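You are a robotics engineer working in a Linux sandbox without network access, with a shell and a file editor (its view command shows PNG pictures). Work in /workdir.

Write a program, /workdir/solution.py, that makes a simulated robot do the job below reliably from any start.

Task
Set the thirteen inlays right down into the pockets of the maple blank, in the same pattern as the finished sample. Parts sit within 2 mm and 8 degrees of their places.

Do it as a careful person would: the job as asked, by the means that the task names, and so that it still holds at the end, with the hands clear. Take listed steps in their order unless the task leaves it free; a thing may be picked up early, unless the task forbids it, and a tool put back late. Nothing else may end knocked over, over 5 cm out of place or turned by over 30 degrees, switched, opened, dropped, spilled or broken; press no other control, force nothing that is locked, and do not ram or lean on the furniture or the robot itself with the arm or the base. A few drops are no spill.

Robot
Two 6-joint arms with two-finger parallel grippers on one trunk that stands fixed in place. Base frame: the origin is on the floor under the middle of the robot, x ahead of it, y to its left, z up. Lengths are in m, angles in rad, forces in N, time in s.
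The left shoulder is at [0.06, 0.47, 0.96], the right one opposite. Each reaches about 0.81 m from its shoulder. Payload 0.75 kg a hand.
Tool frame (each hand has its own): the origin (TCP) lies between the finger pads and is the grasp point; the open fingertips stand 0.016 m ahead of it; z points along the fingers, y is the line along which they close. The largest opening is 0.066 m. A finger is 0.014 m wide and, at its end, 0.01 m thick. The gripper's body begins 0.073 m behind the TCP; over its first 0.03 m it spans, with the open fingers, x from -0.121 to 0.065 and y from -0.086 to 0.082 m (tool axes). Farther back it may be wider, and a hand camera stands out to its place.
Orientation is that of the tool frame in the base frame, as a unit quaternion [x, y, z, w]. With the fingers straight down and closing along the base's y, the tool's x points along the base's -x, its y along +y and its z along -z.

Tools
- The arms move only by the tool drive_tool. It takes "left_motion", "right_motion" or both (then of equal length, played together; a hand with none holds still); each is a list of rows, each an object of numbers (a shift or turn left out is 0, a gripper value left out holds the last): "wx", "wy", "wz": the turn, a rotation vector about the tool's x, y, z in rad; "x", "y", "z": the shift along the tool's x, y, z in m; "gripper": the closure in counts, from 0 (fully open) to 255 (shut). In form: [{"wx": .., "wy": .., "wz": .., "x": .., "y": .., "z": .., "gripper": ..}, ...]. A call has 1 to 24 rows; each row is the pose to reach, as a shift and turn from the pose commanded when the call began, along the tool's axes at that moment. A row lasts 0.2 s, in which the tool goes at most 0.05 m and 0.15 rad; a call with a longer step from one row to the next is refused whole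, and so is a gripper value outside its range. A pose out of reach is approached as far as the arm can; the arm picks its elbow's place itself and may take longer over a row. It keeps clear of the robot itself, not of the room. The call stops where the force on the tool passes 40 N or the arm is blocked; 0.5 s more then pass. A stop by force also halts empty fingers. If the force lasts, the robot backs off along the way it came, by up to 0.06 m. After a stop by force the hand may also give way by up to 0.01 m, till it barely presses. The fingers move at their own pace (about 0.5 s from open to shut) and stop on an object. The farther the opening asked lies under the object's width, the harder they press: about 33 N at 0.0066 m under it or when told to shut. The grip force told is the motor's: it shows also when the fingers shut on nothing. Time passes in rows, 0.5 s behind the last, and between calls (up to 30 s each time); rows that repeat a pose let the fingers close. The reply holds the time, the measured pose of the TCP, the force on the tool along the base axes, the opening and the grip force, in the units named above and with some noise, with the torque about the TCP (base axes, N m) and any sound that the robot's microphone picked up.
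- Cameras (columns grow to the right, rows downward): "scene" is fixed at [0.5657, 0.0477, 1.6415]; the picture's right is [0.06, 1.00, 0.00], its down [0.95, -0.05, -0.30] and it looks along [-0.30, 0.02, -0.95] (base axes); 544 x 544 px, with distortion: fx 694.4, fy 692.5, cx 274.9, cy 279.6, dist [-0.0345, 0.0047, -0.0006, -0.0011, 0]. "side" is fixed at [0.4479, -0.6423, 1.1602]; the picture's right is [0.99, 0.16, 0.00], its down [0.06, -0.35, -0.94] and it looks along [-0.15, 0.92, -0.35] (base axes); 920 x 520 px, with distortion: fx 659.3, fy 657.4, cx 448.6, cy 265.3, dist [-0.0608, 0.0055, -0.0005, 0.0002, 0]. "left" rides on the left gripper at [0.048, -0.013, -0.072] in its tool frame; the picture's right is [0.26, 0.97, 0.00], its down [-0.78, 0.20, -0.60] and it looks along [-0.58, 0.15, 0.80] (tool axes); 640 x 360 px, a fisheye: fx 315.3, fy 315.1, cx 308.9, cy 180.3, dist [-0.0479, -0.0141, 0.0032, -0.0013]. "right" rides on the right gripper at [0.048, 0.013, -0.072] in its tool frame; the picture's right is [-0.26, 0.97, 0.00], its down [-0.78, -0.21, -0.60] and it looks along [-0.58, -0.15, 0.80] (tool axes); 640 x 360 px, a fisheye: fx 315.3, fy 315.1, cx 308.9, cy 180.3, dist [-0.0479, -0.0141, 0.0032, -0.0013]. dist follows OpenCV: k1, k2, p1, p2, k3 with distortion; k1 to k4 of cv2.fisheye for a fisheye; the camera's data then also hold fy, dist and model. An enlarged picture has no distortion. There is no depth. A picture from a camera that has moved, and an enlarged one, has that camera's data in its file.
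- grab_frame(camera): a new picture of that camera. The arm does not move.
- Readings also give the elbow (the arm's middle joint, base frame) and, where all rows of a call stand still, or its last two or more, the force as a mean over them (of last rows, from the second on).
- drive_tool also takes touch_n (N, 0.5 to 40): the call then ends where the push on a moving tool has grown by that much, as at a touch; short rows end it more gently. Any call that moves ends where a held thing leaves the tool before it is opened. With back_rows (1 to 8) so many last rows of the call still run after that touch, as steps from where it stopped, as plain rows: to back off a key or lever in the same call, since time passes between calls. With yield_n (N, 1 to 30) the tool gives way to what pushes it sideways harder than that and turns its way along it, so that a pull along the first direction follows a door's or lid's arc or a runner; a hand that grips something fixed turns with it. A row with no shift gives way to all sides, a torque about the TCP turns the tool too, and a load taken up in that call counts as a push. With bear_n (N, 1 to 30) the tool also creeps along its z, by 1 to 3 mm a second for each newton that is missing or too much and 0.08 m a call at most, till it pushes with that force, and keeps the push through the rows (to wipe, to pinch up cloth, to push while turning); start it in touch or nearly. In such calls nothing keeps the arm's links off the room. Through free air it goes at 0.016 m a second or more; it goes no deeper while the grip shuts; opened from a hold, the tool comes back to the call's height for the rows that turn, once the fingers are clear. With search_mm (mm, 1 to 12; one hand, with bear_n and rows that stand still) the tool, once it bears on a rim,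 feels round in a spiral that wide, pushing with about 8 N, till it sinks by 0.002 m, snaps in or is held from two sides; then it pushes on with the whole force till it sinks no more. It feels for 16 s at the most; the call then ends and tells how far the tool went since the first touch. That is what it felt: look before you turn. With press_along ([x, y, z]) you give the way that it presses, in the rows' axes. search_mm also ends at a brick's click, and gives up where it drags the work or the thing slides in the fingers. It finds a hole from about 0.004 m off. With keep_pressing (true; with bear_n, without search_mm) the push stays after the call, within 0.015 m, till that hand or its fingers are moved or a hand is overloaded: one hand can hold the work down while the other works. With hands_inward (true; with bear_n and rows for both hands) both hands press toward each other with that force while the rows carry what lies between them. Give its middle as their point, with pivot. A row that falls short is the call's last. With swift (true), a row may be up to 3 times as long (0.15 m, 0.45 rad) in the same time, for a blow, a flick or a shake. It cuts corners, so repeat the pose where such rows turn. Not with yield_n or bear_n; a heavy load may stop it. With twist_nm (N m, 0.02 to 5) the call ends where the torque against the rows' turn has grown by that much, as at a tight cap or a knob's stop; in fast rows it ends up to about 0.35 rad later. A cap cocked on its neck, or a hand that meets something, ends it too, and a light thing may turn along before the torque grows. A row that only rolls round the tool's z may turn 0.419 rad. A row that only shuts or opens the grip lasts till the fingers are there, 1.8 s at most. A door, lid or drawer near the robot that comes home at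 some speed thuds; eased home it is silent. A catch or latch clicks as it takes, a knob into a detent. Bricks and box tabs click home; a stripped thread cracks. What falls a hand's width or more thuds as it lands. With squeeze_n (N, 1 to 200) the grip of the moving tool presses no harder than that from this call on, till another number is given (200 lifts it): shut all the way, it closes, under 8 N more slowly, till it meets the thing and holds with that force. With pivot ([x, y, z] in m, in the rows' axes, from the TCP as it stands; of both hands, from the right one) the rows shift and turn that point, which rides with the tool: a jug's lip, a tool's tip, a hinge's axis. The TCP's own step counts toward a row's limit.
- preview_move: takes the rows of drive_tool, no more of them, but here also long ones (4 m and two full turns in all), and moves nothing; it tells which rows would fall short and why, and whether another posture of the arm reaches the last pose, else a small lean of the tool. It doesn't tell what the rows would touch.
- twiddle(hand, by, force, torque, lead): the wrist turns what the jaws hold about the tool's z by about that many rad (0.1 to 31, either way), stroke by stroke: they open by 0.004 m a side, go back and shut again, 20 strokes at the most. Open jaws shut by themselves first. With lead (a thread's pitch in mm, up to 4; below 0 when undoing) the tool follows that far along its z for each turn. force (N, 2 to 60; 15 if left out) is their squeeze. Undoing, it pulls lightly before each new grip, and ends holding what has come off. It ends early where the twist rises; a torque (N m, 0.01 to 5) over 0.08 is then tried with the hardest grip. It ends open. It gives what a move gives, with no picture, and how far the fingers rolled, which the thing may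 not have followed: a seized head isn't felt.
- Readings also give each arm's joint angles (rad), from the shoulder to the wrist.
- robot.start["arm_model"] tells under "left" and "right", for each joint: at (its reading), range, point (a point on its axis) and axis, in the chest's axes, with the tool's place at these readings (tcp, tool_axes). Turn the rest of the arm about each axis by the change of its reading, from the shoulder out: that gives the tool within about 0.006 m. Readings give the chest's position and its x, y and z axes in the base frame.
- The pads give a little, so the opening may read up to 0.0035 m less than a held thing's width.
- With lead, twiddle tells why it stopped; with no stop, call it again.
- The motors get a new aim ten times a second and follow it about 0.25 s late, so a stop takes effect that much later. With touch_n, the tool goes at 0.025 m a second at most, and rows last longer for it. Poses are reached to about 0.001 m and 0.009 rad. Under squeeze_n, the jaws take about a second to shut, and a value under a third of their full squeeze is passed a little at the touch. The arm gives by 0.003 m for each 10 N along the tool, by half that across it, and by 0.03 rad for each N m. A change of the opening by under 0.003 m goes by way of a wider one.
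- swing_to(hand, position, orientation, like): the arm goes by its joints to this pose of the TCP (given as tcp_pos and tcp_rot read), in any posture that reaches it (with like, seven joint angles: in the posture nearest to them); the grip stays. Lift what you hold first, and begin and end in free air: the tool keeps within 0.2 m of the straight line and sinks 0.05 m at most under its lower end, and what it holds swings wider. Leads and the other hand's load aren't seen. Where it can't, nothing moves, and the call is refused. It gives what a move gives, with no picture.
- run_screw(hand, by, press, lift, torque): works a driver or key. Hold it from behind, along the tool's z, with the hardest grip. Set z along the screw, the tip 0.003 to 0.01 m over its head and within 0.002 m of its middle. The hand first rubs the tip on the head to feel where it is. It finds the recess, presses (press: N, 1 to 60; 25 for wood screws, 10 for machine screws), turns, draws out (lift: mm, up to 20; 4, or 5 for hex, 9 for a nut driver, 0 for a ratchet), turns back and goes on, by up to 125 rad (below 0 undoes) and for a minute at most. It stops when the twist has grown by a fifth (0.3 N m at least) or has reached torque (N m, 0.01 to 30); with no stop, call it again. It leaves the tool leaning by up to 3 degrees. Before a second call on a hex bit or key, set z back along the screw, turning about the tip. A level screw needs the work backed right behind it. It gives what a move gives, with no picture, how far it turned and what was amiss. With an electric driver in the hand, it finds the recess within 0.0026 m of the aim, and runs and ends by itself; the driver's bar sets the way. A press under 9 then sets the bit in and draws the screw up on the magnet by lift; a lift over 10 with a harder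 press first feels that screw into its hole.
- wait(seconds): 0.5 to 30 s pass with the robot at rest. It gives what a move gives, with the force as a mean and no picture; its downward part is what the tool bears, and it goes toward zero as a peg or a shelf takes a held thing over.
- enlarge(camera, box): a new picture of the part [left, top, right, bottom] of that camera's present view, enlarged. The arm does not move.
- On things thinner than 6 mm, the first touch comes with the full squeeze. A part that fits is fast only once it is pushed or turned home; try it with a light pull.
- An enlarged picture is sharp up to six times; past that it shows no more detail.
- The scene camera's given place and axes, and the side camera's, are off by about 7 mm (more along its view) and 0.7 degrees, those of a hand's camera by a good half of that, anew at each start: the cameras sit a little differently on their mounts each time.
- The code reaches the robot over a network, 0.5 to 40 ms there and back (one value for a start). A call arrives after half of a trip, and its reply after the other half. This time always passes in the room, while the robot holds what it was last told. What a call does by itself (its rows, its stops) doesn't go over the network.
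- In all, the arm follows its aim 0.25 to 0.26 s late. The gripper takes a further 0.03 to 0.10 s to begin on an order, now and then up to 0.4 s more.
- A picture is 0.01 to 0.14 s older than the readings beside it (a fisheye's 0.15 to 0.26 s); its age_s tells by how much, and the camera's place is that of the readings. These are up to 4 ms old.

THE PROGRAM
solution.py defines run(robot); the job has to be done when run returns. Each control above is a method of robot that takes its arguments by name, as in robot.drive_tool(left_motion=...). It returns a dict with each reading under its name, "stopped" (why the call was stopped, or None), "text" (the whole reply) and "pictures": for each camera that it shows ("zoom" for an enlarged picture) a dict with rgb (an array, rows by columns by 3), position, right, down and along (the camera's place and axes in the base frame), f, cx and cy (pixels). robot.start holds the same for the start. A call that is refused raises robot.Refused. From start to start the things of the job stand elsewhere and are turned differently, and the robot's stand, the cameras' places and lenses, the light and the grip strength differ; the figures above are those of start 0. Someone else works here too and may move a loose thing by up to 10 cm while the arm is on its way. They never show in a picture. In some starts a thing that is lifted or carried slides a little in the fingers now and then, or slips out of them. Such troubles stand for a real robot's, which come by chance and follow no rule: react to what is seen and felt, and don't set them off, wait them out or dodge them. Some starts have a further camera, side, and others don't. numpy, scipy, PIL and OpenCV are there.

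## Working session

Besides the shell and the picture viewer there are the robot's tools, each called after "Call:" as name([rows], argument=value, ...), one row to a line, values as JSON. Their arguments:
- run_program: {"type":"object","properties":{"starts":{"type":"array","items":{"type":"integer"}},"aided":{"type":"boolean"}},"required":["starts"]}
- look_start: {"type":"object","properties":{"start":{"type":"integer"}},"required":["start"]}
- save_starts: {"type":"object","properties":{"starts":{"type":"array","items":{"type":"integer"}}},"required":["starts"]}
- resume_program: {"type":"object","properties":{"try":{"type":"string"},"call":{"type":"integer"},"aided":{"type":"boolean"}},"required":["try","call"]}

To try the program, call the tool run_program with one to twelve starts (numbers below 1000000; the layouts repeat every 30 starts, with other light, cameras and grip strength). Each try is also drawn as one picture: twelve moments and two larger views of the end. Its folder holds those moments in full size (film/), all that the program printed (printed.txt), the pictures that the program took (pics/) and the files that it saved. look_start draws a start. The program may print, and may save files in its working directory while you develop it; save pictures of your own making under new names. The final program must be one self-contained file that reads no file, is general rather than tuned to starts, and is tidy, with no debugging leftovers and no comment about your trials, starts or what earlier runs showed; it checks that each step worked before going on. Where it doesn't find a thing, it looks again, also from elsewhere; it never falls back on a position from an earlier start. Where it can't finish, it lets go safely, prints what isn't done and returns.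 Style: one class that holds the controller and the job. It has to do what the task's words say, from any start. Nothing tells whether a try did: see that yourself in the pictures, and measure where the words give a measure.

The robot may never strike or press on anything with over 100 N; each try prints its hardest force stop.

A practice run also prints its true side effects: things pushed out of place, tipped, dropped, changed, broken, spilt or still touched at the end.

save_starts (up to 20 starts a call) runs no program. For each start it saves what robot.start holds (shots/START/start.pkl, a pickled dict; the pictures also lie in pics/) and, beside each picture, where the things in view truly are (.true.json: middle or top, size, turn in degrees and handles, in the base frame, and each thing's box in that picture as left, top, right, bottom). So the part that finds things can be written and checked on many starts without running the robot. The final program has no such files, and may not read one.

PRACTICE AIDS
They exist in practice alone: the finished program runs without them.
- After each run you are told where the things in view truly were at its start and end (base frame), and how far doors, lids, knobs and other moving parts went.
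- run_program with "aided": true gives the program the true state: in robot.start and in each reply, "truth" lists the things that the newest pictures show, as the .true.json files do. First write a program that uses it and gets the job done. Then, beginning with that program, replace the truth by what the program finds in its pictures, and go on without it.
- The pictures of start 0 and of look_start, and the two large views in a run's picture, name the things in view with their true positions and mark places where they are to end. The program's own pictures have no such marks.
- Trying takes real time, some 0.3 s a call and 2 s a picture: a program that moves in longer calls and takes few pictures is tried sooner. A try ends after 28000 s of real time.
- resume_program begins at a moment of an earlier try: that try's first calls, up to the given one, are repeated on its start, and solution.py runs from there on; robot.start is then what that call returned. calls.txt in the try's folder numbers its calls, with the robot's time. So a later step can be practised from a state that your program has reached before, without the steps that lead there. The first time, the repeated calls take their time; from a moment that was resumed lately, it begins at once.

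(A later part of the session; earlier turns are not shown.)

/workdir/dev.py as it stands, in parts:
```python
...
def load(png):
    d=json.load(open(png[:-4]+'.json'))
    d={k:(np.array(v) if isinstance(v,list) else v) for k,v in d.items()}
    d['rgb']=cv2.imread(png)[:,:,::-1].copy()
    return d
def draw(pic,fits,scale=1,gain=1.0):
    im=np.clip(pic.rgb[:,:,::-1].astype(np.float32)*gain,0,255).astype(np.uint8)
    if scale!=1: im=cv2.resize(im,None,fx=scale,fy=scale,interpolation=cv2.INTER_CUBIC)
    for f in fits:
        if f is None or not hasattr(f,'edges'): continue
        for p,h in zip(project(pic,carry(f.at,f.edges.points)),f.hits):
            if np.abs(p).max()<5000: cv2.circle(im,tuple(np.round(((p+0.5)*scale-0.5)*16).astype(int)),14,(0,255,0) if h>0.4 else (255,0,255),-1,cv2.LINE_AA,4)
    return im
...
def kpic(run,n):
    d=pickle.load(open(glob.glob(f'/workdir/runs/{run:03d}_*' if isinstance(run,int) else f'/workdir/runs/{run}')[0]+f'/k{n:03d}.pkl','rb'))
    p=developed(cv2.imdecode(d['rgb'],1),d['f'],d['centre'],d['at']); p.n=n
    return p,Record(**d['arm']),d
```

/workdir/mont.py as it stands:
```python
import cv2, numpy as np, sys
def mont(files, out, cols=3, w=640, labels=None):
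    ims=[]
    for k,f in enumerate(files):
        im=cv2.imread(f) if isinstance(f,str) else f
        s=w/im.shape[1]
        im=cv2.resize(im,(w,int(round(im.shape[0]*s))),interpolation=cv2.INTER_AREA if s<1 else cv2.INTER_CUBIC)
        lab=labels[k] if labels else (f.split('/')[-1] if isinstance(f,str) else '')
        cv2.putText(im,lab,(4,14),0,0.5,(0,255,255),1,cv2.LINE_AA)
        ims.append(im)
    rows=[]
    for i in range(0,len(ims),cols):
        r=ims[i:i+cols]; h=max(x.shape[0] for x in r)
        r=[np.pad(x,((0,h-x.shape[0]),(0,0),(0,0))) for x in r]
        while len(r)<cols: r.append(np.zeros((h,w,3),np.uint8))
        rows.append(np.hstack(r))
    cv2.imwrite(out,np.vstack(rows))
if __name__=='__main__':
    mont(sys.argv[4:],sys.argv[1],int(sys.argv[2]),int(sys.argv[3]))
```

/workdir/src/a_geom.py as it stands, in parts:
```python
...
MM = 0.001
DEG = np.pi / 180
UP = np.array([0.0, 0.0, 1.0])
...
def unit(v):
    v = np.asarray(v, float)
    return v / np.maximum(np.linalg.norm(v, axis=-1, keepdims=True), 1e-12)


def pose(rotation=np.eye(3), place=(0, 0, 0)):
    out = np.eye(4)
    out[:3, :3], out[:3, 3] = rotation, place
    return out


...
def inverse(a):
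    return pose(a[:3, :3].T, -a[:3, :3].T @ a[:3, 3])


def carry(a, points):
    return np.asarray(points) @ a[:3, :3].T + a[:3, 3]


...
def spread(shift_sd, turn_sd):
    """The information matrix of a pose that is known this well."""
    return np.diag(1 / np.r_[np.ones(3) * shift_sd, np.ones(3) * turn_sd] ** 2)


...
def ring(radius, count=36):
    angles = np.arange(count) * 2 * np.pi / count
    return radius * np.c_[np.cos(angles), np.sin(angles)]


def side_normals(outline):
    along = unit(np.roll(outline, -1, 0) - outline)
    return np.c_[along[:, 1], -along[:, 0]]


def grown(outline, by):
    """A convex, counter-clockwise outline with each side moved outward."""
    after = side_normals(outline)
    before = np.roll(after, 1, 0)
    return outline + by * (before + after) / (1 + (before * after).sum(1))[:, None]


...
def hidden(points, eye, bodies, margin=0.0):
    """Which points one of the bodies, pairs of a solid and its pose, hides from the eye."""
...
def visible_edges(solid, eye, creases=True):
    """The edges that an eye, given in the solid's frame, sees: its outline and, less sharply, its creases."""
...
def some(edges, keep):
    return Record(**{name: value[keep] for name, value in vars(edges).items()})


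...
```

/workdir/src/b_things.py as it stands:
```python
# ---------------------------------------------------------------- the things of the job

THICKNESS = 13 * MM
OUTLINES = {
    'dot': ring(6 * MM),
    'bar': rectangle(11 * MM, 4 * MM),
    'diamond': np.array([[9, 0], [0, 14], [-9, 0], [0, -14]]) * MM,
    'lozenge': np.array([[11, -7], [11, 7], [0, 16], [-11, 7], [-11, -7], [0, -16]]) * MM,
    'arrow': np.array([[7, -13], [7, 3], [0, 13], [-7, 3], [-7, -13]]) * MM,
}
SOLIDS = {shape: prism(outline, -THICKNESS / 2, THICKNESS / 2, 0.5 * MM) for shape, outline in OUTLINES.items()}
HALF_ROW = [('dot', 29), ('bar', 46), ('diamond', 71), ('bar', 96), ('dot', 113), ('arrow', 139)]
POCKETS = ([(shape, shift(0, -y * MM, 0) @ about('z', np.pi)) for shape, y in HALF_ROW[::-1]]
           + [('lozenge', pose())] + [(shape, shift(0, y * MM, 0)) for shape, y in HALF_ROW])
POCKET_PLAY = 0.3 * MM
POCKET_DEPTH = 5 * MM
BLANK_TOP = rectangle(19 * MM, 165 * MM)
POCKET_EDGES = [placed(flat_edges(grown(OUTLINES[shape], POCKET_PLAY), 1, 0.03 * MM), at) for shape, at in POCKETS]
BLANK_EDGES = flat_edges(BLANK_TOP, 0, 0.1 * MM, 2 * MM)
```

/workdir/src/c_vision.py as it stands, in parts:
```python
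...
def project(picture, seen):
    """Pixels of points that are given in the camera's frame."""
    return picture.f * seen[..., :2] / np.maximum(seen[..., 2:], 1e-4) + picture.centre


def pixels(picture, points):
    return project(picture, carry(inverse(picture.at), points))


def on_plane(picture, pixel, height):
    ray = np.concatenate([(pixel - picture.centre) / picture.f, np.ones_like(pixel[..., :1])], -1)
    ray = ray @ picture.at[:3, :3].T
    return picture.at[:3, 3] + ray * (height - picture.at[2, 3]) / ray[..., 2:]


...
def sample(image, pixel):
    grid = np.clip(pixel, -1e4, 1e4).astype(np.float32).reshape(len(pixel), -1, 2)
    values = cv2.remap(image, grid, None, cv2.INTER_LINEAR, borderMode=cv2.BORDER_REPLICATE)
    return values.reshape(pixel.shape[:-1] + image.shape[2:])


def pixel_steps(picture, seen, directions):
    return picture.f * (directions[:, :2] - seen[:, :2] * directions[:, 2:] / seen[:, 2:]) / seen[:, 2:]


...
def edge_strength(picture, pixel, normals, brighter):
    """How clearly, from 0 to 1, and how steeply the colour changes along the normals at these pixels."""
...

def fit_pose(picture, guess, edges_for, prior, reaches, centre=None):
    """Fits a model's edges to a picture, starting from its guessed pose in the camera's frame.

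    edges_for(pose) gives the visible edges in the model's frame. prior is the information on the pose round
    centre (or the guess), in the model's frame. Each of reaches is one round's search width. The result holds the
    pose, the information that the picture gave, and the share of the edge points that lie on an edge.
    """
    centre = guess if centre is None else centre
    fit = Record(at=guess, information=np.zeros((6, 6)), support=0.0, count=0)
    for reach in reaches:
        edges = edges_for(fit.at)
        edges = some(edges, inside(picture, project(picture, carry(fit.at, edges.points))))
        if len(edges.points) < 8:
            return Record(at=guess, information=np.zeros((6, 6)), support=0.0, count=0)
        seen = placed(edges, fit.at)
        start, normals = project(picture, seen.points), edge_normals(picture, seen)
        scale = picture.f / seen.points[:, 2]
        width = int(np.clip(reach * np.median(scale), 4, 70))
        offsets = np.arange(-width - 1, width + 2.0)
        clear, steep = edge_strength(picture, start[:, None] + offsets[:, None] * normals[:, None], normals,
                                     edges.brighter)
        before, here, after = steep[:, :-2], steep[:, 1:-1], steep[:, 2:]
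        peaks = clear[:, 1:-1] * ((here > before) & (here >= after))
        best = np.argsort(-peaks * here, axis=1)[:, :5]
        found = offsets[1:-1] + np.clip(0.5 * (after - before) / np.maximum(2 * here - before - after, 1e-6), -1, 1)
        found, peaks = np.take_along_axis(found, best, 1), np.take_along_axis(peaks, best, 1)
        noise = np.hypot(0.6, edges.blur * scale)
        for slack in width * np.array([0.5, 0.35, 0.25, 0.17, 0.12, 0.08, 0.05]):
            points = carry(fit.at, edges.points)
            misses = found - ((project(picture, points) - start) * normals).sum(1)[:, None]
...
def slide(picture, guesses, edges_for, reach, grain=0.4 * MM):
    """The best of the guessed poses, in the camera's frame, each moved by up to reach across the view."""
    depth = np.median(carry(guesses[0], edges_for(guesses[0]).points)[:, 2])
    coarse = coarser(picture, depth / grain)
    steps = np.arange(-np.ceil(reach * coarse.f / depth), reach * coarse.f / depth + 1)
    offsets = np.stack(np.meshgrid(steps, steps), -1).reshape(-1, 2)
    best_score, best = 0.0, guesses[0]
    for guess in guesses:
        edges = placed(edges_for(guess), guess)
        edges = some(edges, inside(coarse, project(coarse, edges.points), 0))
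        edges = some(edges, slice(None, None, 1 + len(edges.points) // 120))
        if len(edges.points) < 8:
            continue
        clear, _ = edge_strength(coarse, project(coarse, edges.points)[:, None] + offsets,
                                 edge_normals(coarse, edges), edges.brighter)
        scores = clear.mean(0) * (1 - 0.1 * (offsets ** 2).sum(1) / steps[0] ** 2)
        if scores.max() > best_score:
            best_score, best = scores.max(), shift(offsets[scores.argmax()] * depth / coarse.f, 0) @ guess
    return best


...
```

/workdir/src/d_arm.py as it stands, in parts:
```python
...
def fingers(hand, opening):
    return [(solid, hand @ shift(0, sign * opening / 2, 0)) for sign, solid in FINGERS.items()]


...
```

View /tmp/m.png

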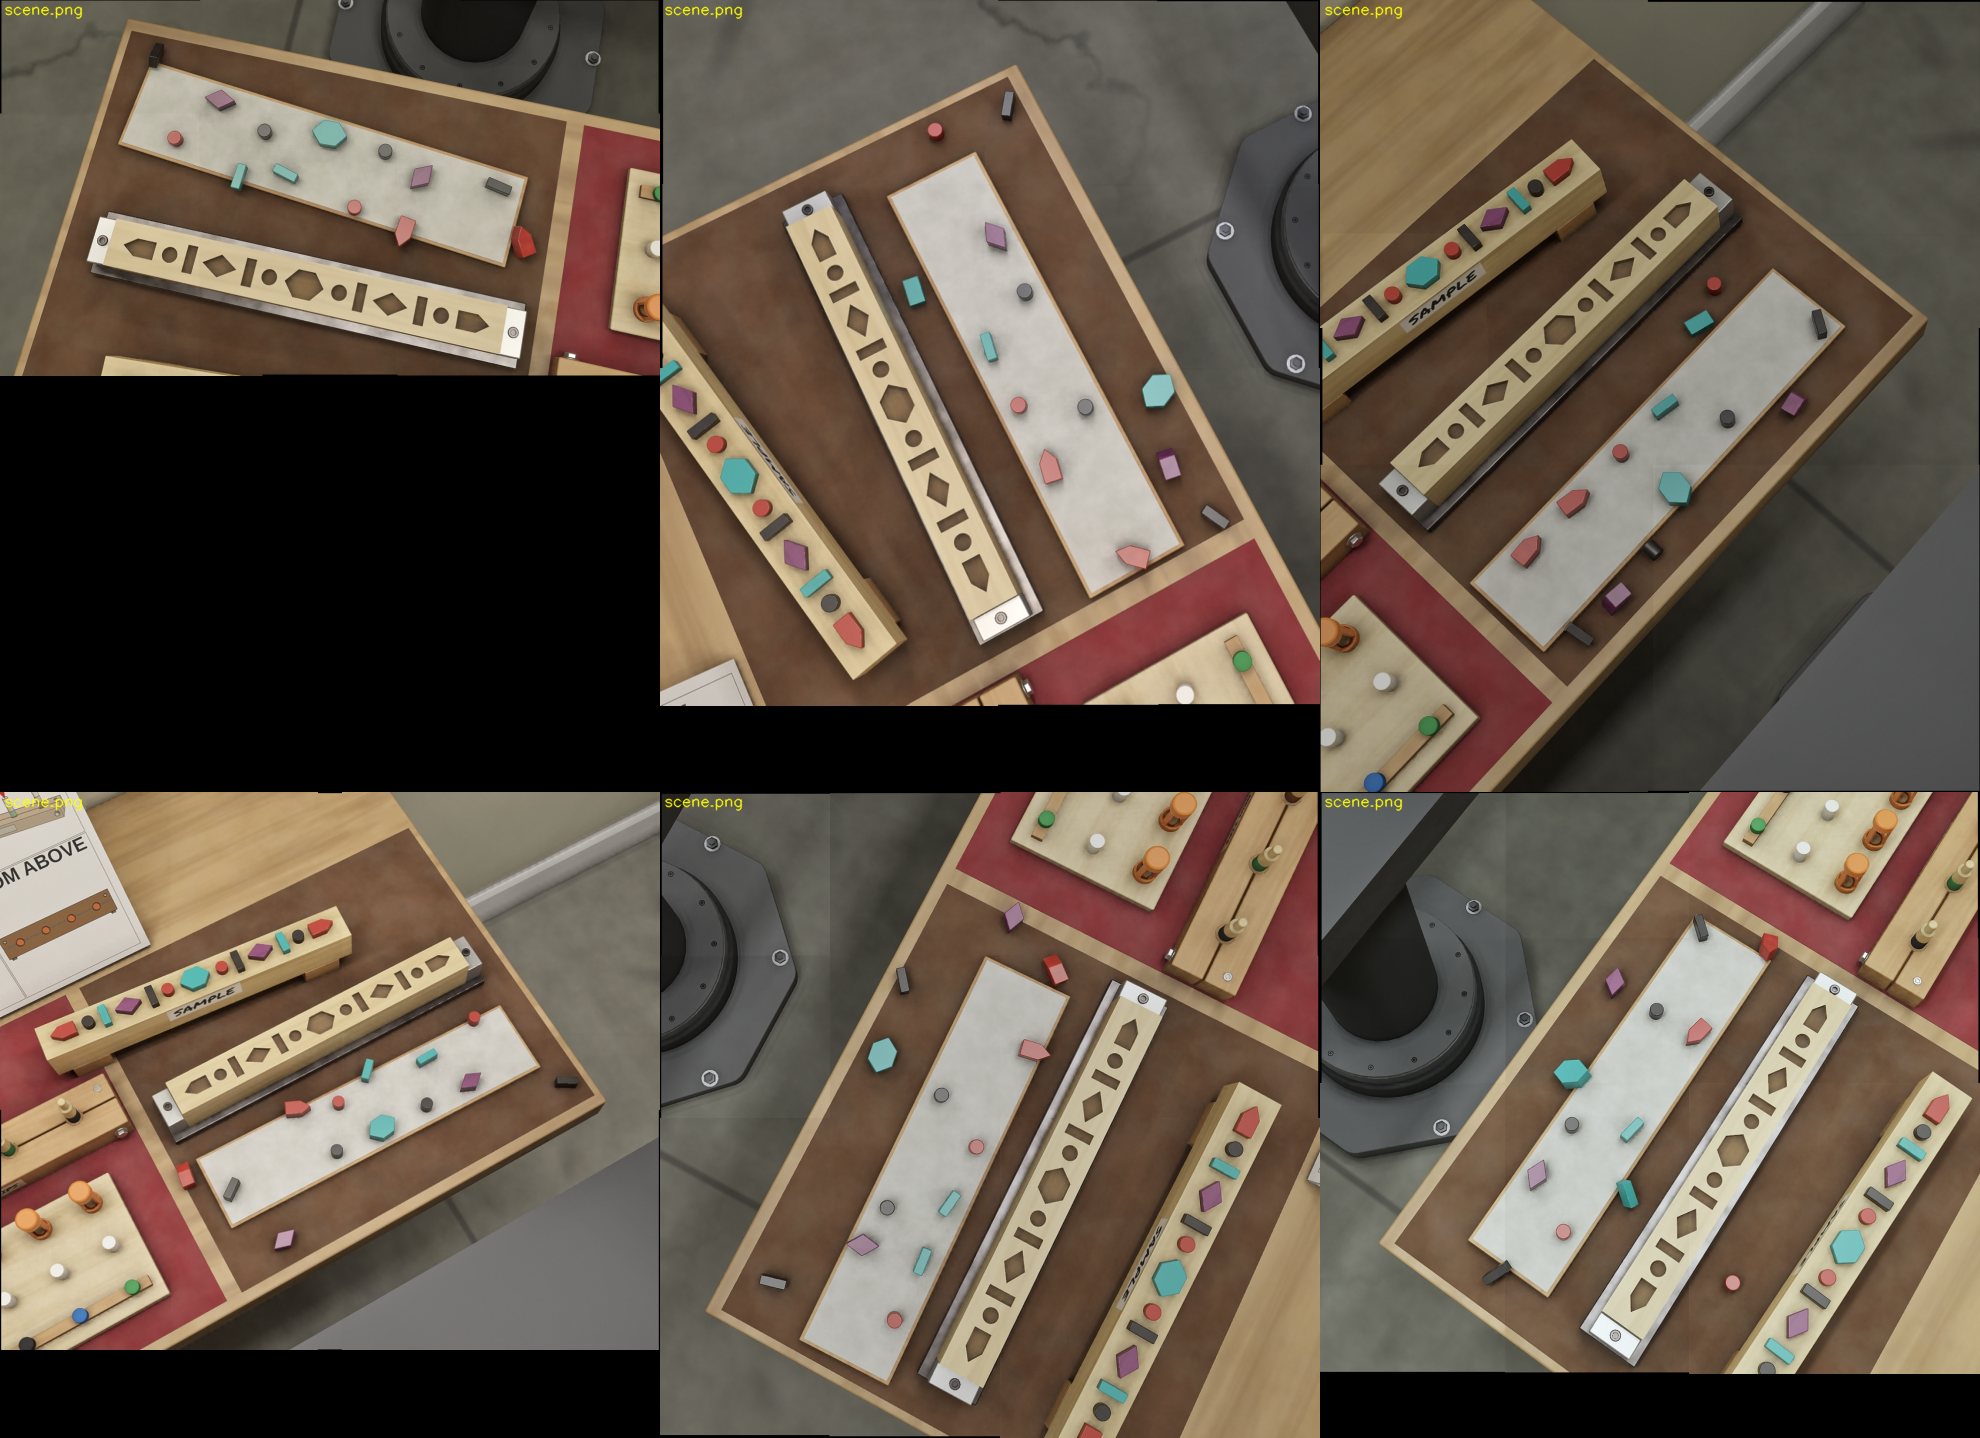

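View /tmp/m2.png

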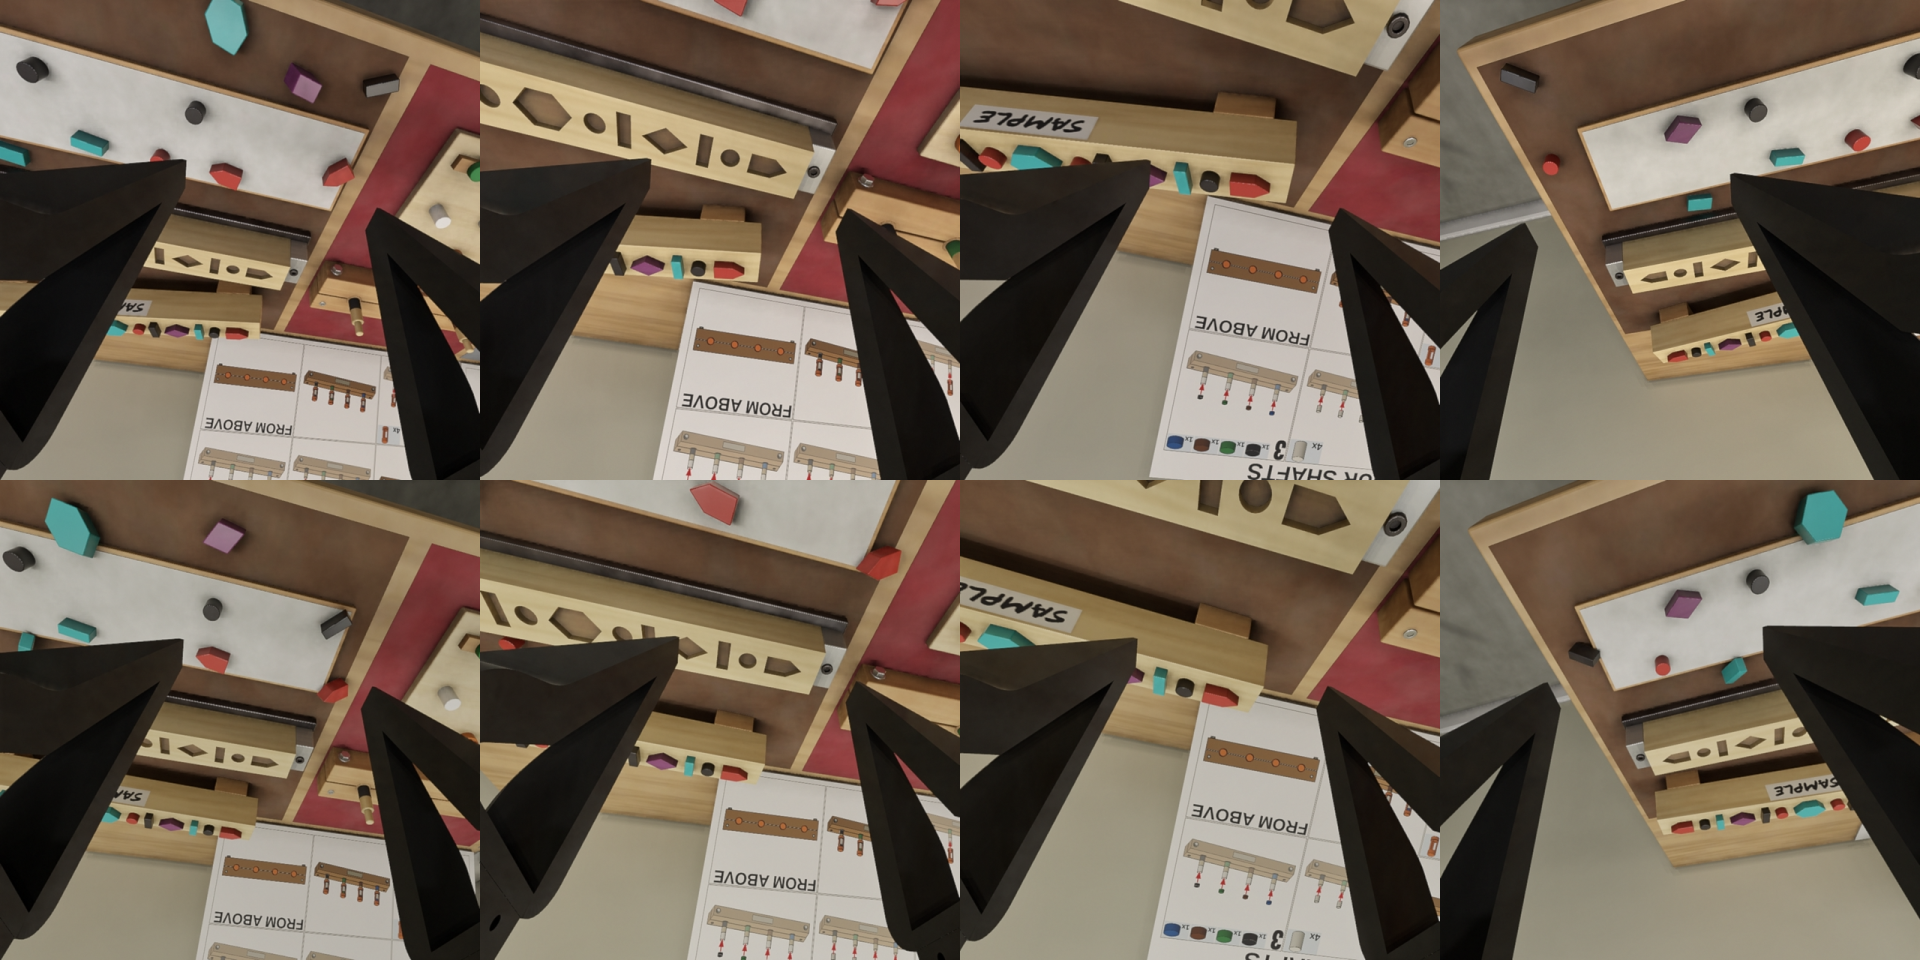

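```bash
cd /workdir; grep -B1 'RES.*search' runs/012_start0/log.txt | grep -v pic | cut -c1-420 | sed 's/  */ /g' | head -8; grep -A1 -E '^    (None|[a-z])' runs/012_start0/log.txt | grep -v RES | cut -c1-500 | head -8; python3 - <<'E'
import pickle,collections
L=pickle.load(open('layouts.pkl','rb')); C=collections.defaultdict(list)
for i,th in L.items():
    for t in th:
        if t['name'].endswith(' inlay') and t['tilt']>3: C[t['name'].split()[1]].append((t['tilt'],int(t['centre'][2]*1000-740)))
for k,v in C.items(): print(k,sorted(v))
for s in (103,116,101,104,105,108):
    try:
        m=pickle.load(open(f'runs/013_start{s}/meta.pkl','rb'))
        print({t['name']:(t['centre'],t['size'],t['foot_top_z']) for t in m['truth'] if 'sample' in t['name']})
    except Exception as e: pass
E
```

```text
RES bar search hover [ 1.29 -0.28 6.99 | -0.48 -0.90 0.13] slip [ -0.22 -0.04 0.13 | 0.13 -0.07 0.02] end [ 1.20 0.11 -4.70 | -1.01 -2.01 -0.05] [0.9, 0.2, 0.7] 0.0069
--
RES bar search hover [ -0.39 -4.34 9.35 | -0.90 -0.62 -0.38] slip [ 0.13 -0.01 -0.10 | -0.32 0.32 -0.12] end [ 1.74 0.11 -5.07 | -0.69 -0.25 -0.55] [0.2, -2.9, 3.0] 0.0069
--
RES bar search hover [ 0.33 -1.07 7.84 | -0.52 -0.77 0.32] slip [ -0.27 -0.02 0.20 | 0.08 -0.09 0.13] end [ 1.11 0.18 -4.85 | -0.69 -1.33 -0.28] [-0.8, -0.4, 0.9] 0.0069
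--
RES bar search hover [ 0.45 0.25 5.65 | -0.73 -0.62 -0.23] slip [ 0.02 0.00 -0.01 | -0.11 0.08 0.00] end [ 1.29 0.06 -4.90 | -0.45 -0.41 0.20] [-4.4, 3.0, 6.5] 0.0069
--
    stopped in row 4 (left hand): it sank and bears again, or is held from two sides; the commanded pose is now the measured one ['clock: 69.1', 'the left tool went since the first touch: [-0.0017, 0.0018, -0.0036]', 'stopped in row 4 (left hand): it sank and bears again, or is held from two sides; the commanded pose is now the measured one']
   pic 14 blank support 0.92 n 114
--
    None ['clock: 126.2', 'the left tool went since the first touch: [-0.0003, 0.005, -0.0038]']
   pic 23 blank support 0.92 n 118
--
    stopped in row 4 (left hand): it sank and bears again, or is held from two sides; the commanded pose is now the measured one ['clock: 180.2', 'the left tool went since the first touch: [-0.0016, 0.0027, -0.0038]', 'stopped in row 4 (left hand): it sank and bears again, or is held from two sides; the commanded pose is now the measured one']
   pic 32 blank support 0.93 n 109
bar [(21, 10), (24, 10), (26, 11), (29, 10), (32, 11), (37, 12), (37, 12), (90, 4), (90, 4)]
arrow [(19, 10), (23, 11), (25, 11), (28, 12), (31, 13), (34, 12), (90, 7), (90, 7), (90, 7), (90, 7), (90, 7), (90, 7)]
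lozenge [(21, 10), (22, 11), (23, 11), (27, 11), (30, 12)]
diamond [(28, 11), (90, 8), (90, 8), (90, 8), (90, 8), (90, 8), (90, 8)]
dot [(90, 6), (90, 6), (90, 6), (90, 6), (90, 6), (90, 6), (90, 6)]
{}
{}
{}
{}
```

```bash
cd /workdir; python3 - <<'E'
import pickle,cv2,numpy as np
from mont import mont
fs=[];lb=[]
for s in (105,95,117,108):
    m=pickle.load(open(f'runs/013_start{s}/meta.pkl','rb'))
    for p in m['pics']:
        if p[1]=='inlay' and (p[2]['tilt']>3 or 'black' in p[2]['name'] or s==105):
            fs.append(cv2.imdecode(pickle.load(open(f'runs/013_start{s}/k%03d.pkl'%p[0],'rb'))['rgb'],1)[:,:,::-1].copy()); lb.append(f"{s} {p[0]} {p[2]['name'][:-6]} {p[2]['tilt']}")
mont(fs[:32],'/tmp/m2.png',8,245,lb)
E
```

```text
(no output)
```

View /tmp/m2.png

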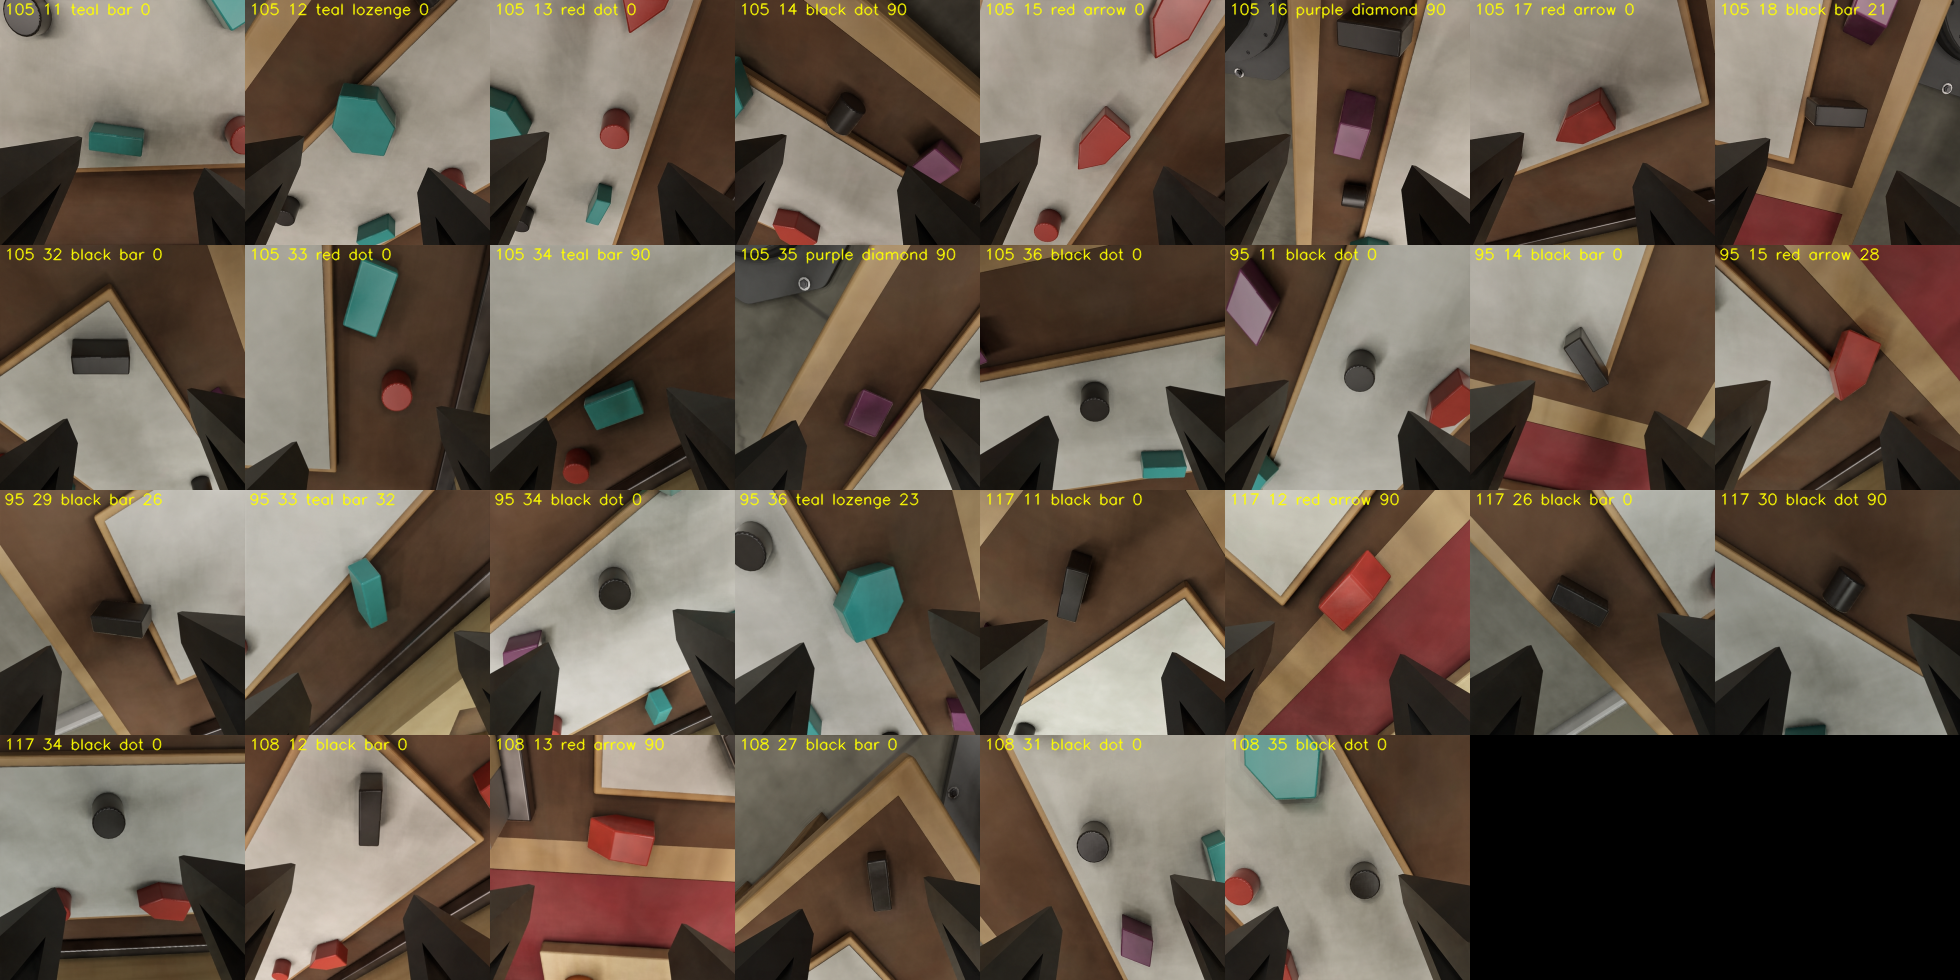

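```bash
cd /workdir; python3 - <<'E'
s=open('src/c_vision.py').read()
s=s.replace("def fit_pose(picture, guess, edges_for, prior, reaches, centre=None):","def fit_pose(picture, guess, edges_for, prior, reaches, centre=None, paint=None):")
s=s.replace("""    pose, the information that the picture gave, and the share of the edge points that lie on an edge.
""","""    pose, the information that the picture gave, and the share of the edge points that lie on an edge. With paint,
    an image of where the model's colour is, only those edges count that have this colour on the proper sides.
""")
s=s.replace("""        clear, steep = edge_strength(picture, start[:, None] + offsets[:, None] * normals[:, None], normals,
                                     edges.brighter)
""","""        places = start[:, None] + offsets[:, None] * normals[:, None]
        clear, steep = edge_strength(picture, places, normals, edges.brighter)
        if paint is not None:
            aside = (normals * np.maximum(2.5, 0.35 * MM * scale)[:, None])[:, None]
            inner, outer = sample(paint, places - aside), sample(paint, places + aside)
            clear *= 0.1 + 0.9 * inner * np.where(edges.rim[:, None], 1 - outer, outer)
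""")
s=s.replace("""    depth = np.median(carry(guesses[0], edges_for(guesses[0]).points)[:, 2])
""","""    depth = max(guesses[0][2, 3], 0.05)
""")
s+='''

# ---------------------------------------------------------------- telling inlays in a picture

COLOURS = ('red', 'black', 'teal', 'purple')


def paint(picture, colour, dark=0.72):
    """From 0 to 1, how much each pixel has the colour; black is grey and darker than that share of white."""
    red, green, blue = cv2.split(np.log(cv2.GaussianBlur(picture.rgb.astype(np.float32), (0, 0), 1.0) + 10))
    warm, cool = red - green, blue - green
    if colour == 'red':
        margin = np.minimum(np.minimum(warm - 0.25, cool + 0.36 * warm), 0.08 + 0.1 * warm - cool)
    elif colour == 'teal':
        margin = np.minimum(-0.18 - warm, 0.25 - np.abs(cool))
    elif colour == 'purple':
        margin = np.minimum(warm - 0.08, cool - 0.4 * warm - 0.02)
    else:
        white = np.percentile(green[::8, ::8], 97)
        margin = np.minimum(0.17 - np.hypot(warm - 0.01, cool + 0.02), 0.5 * (white + np.log(dark) - green))
    return np.clip(0.5 + margin / 0.08, 0, 1)


def blobs(mask, grain):
    """The outlines of the patches in a mask that are at least grain pixels thick and touch no border."""
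    disc = cv2.getStructuringElement(cv2.MORPH_ELLIPSE, (int(grain) | 1,) * 2)
    mask = cv2.morphologyEx(mask.astype(np.uint8), cv2.MORPH_CLOSE, np.ones((1 | int(grain / 3),) * 2, np.uint8))
    outlines, tree = cv2.findContours(cv2.morphologyEx(mask, cv2.MORPH_OPEN, disc), cv2.RETR_CCOMP,
                                      cv2.CHAIN_APPROX_SIMPLE)
    return [outline[:, 0].astype(np.float32) for outline, links in zip(outlines, tree[0] if outlines else ())
            if links[3] < 0 and outline.min() > 0 and (outline.max(0) < np.array(mask.shape[::-1]) - 1).all()]


def attitudes(shape):
    """The turns in which an inlay may lie, and for each whether it then rests on a face."""
    faces = [-UP] + [np.r_[normal, 0] for normal in side_normals(OUTLINES[shape])[:1 if shape == 'dot' else None]]
    leans = [[np.sin(tilt) * np.cos(way), np.sin(tilt) * np.sin(way), -np.cos(tilt)]
             for tilt in np.arange(15, 80, 12) * DEG
             for way in np.linspace(0, 2 * np.pi, 1 if shape == 'dot' else int(30 * np.sin(tilt)), endpoint=False)]
    downs = np.array(faces + leans)
    tips = Rotation.from_rotvec(unit(np.cross(downs, -UP)) * np.arccos(-downs[:, 2:])).as_matrix()
    spins = Rotation.from_rotvec(np.arange(48)[:, None] * UP * np.pi / 24).as_matrix()
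    return (spins @ tips[:, None]).reshape(-1, 3, 3), np.repeat(np.arange(len(downs)) < len(faces), len(spins))


ATTITUDES = {shape: attitudes(shape) for shape in OUTLINES}


def extent(shape, directions):
    """How far the inlay reaches from its middle along directions given in its frame."""
    flat = (6 * MM * np.linalg.norm(directions[..., :2], axis=-1) if shape == 'dot'
            else (directions[..., :2] @ grown(OUTLINES[shape], -0.5 * MM).T).max(-1)
            + 0.5 * MM * np.linalg.norm(directions[..., :2], axis=-1))
    return flat + np.abs(directions[..., 2]) * THICKNESS / 2


def guesses_for(picture, outline, place, shape):
    """Poses near place in which the inlay would have about this outline in the picture, the likeliest first."""
    seen = carry(inverse(picture.at), place)
    rates = pixel_steps(picture, np.tile(seen, (3, 1)), picture.at[:3, :3])
    ways = ring(1, 24)
    directions = ways @ rates.T
    lengths = np.linalg.norm(directions, axis=1)
    reaches = ((outline - project(picture, seen)) @ ways.T).max(0) / lengths + 0.5 / lengths
    directions /= lengths[:, None]
    turns, resting = ATTITUDES[shape]
    misses = reaches - extent(shape, directions @ turns)
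    shifts = misses @ np.linalg.pinv(directions, 1e-3).T
    misses -= shifts @ directions.T
    costs = np.sqrt(misses.var(1) + 0.4 * misses.mean(1) ** 2)
    out = []
    for rests, count in ((True, 3), (False, 3)):
        kept = []
        for k in np.flatnonzero(resting == rests)[np.argsort(costs[resting == rests])[:150]]:
            form = extent(shape, SPHERE @ turns[k])
            if len(kept) < count and all(np.abs(form - other).max() > 1.5 * MM for other in kept):
                kept.append(form)
                out.append(Record(shape=shape, at=pose(turns[k], place + shifts[k]), resting=rests,
                                  cost=costs[k] + 0.1 * MM * (not rests)))
    return out


SPHERE = unit([way for way in itertools.product((-1, 0, 1), repeat=3) if any(way)])


def in_frame(information, rotation):
    """Information on a pose along the base axes, turned into the axes of that pose."""
    both = np.kron(np.eye(2), rotation)
    return both.T @ information @ both


def fit_inlay(picture, shape, guess, prior, tint, bodies=(), reaches=(1.5 * MM, 1 * MM, 0.5 * MM), centre=None):
    """Fits an inlay whose pose is about known; bodies may hide parts of it. All is in the base frame."""
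    solid, camera = SOLIDS[shape], picture.at

    def edges_for(at):
        edges = visible_edges(solid, inverse(at)[:3, 3])
        return some(edges, ~hidden(carry(camera @ at, edges.points), camera[:3, 3], bodies))

    fit = fit_pose(picture, inverse(camera) @ guess, edges_for, prior, reaches,
                   None if centre is None else inverse(camera) @ centre, tint)
    fit.pose = camera @ fit.at
    return fit


def find_inlays(picture, kinds, ground, bodies=()):
    """The inlays of these kinds, pairs of colour and shape, that a picture shows.

    ground(picture, pixel) gives the point of the supporting surface seen at a pixel, or None for places to pass over.
    """
    found = []
    scale = picture.f / np.linalg.norm(on_plane(picture, np.array(picture.rgb.shape[1::-1]) / 2, TABLE) - picture.at[:3, 3])
    for colour in {colour for colour, _ in kinds}:
        for dark in (0.72, 0.5, 0.33) if colour == 'black' else (0,):
            tint = paint(picture, colour, dark)
            for outline in blobs(tint > 0.5, 3 * MM * scale):
                place = ground(picture, (outline.min(0) + outline.max(0)) / 2)
                if place is None or any(other.support > 0.8 and other.colour == colour
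                                        and np.linalg.norm(other.pose[:3, 3] - place) < 10 * MM for other in found):
                    continue
                size = np.sqrt(cv2.contourArea(outline)) * carry(inverse(picture.at), place)[2] / picture.f
                if not 8 * MM < size < 40 * MM:
                    continue
                guesses = [guess for kind, shape in kinds if kind == colour
                           for guess in guesses_for(picture, outline, place, shape)]
                least = min(guess.cost for guess in guesses)
                for guess in guesses:
                    if guess.cost < min(1.5 * least + 0.15 * MM, 1.6 * MM):
                        tilt = 1.5 * DEG if guess.resting else 10 * DEG
                        prior = spread([20 * MM, 20 * MM, 4 * MM], [tilt, tilt, 10 * DEG])
                        fit = fit_inlay(picture, guess.shape, guess.at, in_frame(prior, guess.at[:3, :3]), tint, bodies)
                        if fit.support > 0.5:
                            creases = fit.hits[~fit.edges.rim].sum()
                            fit.merit = fit.support + 0.4 * creases / fit.count + 0.08 * guess.resting
                            found.append(Record(**vars(fit), colour=colour, shape=guess.shape, resting=guess.resting))
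    best = []
    for inlay in sorted(found, key=lambda inlay: -inlay.merit):
        if all(np.linalg.norm(pixels(picture, inlay.pose[:3, 3]) - pixels(picture, other.pose[:3, 3])) > 8 * MM * scale
               for other in best):
            best.append(inlay)
    return best
'''
open('src/c_vision.py','w').write(s)
s=open('src/b_things.py').read()
s=s.replace("THICKNESS = 13","TABLE = 0.740\nTHICKNESS = 13"); open('src/b_things.py','w').write(s)
E
cat > t9.py <<'E'
from dev import *
KINDS=[('red','dot'),('red','arrow'),('black','dot'),('black','bar'),('teal','bar'),('teal','lozenge'),('purple','diamond')]
def tilt(T): return np.degrees(np.arccos(abs(T[2,2])))
ims=[];lb=[];n=0;t0=time.time();sup=[];dz=[]
for s in (101,104,105,108,117,98,95,119):
    m=pickle.load(open(f'runs/013_start{s}/meta.pkl','rb'))
    for k,what,t in m['pics']:
        if what!='inlay': continue
        p,arm,d=kpic(f'013_start{s}',k); c,sh=t['name'].split()[:2]; n+=1
        def ground(p,px):
            q=on_plane(p,px,0.75); return q if np.linalg.norm(q[:2]-t['centre'][:2])<.03 else None
        F=find_inlays(p,[x for x in KINDS if x[0]==c],ground,fingers(p.at@inverse(arm.mount),arm.opening))
        f=F[0] if F else None
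        bad=f is None or f.shape!=sh or abs(tilt(f.pose)-t['tilt'])>5 or f.support<0.7
        if f: sup.append(f.support); dz.append((f.pose[2,3]-t['centre'][2])*1000)
        if bad:
            l=f"{s} {k} {c} {sh} {t['tilt']}"+(f" > {f.shape} {tilt(f.pose):.0f} {f.support:.2f}" if f else ''); print(l)
            im=draw(p,[f],gain=1.4); ims.append(im[100:540,100:540]); lb.append(l)
            ims.append(cv2.cvtColor((paint(p,c)*255).astype(np.uint8),cv2.COLOR_GRAY2BGR)[100:540,100:540]); lb.append('')
print(n,len(ims)//2,(time.time()-t0)/n,np.percentile(sup,[0,10,50,90]),np.percentile(dz,[0,10,50,90,100]))
if ims: mont(ims[:24],'/tmp/m.png',6,320,lb)
E
python3 t9.py
```

```text
101 26 black bar 37 > bar 3 0.59
101 27 red dot 0 > dot 1 0.64
101 28 purple diamond 0 > diamond 32 0.56
101 32 teal lozenge 0 > lozenge 1 0.63
101 33 red dot 0 > dot 1 0.62
101 34 black dot 0 > dot 1 0.69
101 35 red arrow 0 > arrow 1 0.59
101 36 purple diamond 0 > diamond 23 0.66
104 18 black bar 0
104 33 black bar 0 > bar 38 0.61
104 34 purple diamond 0
105 14 black dot 90
105 15 red arrow 0 > arrow 2 0.67
105 16 purple diamond 90
105 18 black bar 21 > bar 59 0.61
105 32 black bar 0 > bar 0 0.64
105 33 red dot 0 > dot 2 0.61
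105 35 purple diamond 90 > diamond 84 0.71
108 11 purple diamond 0 > diamond 42 0.58
108 12 black bar 0 > bar 36 0.64
108 27 black bar 0 > bar 84 0.68
108 28 red dot 0 > dot 0 0.63
108 29 purple diamond 0
108 31 black dot 0 > dot 1 0.63
108 32 teal bar 0 > bar 1 0.62
108 33 teal lozenge 0 > lozenge 4 0.61
108 34 red dot 0 > dot 1 0.66
108 35 black dot 0 > dot 1 0.59
108 36 red arrow 0 > arrow 1 0.66
117 11 black bar 0 > bar 36 0.77
117 26 black bar 0 > bar 60 0.52
117 27 red dot 0 > dot 1 0.67
117 28 purple diamond 0 > diamond 0 0.57
117 29 teal bar 0 > bar 6 0.78
117 30 black dot 90
117 33 red dot 0 > dot 16 0.92
117 36 purple diamond 0 > diamond 26 0.62
98 11 red arrow 0
98 12 black bar 0 > bar 36 0.63
98 14 purple diamond 0 > diamond 26 0.56
98 28 black bar 0
98 29 red dot 0 > dot 2 0.63
98 30 purple diamond 0 > diamond 18 0.82
98 32 black dot 0 > dot 1 0.62
98 33 teal bar 0 > bar 5 0.74
98 34 red dot 0 > dot 0 0.63
98 35 black dot 0 > dot 1 0.66
95 13 purple diamond 0 > diamond 1 0.53
95 15 red arrow 28 > arrow 31 0.64
95 29 black bar 26
95 30 red dot 0 > dot 19 0.86
95 31 purple diamond 0 > diamond 24 0.62
95 32 red dot 0 > dot 0 0.57
95 34 black dot 0 > dot 2 0.62
95 35 teal bar 0
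119 14 black bar 0 > bar 44 0.55
119 15 purple diamond 0 > diamond 13 0.86
119 30 black bar 0 > bar 40 0.65
119 31 purple diamond 0 > diamond 1 0.63
104 59 0.2620138434263376 [0.5208 0.5926 0.7156 0.9138] [-10.5007  -3.5393   0.2908   4.033    9.5419]
```

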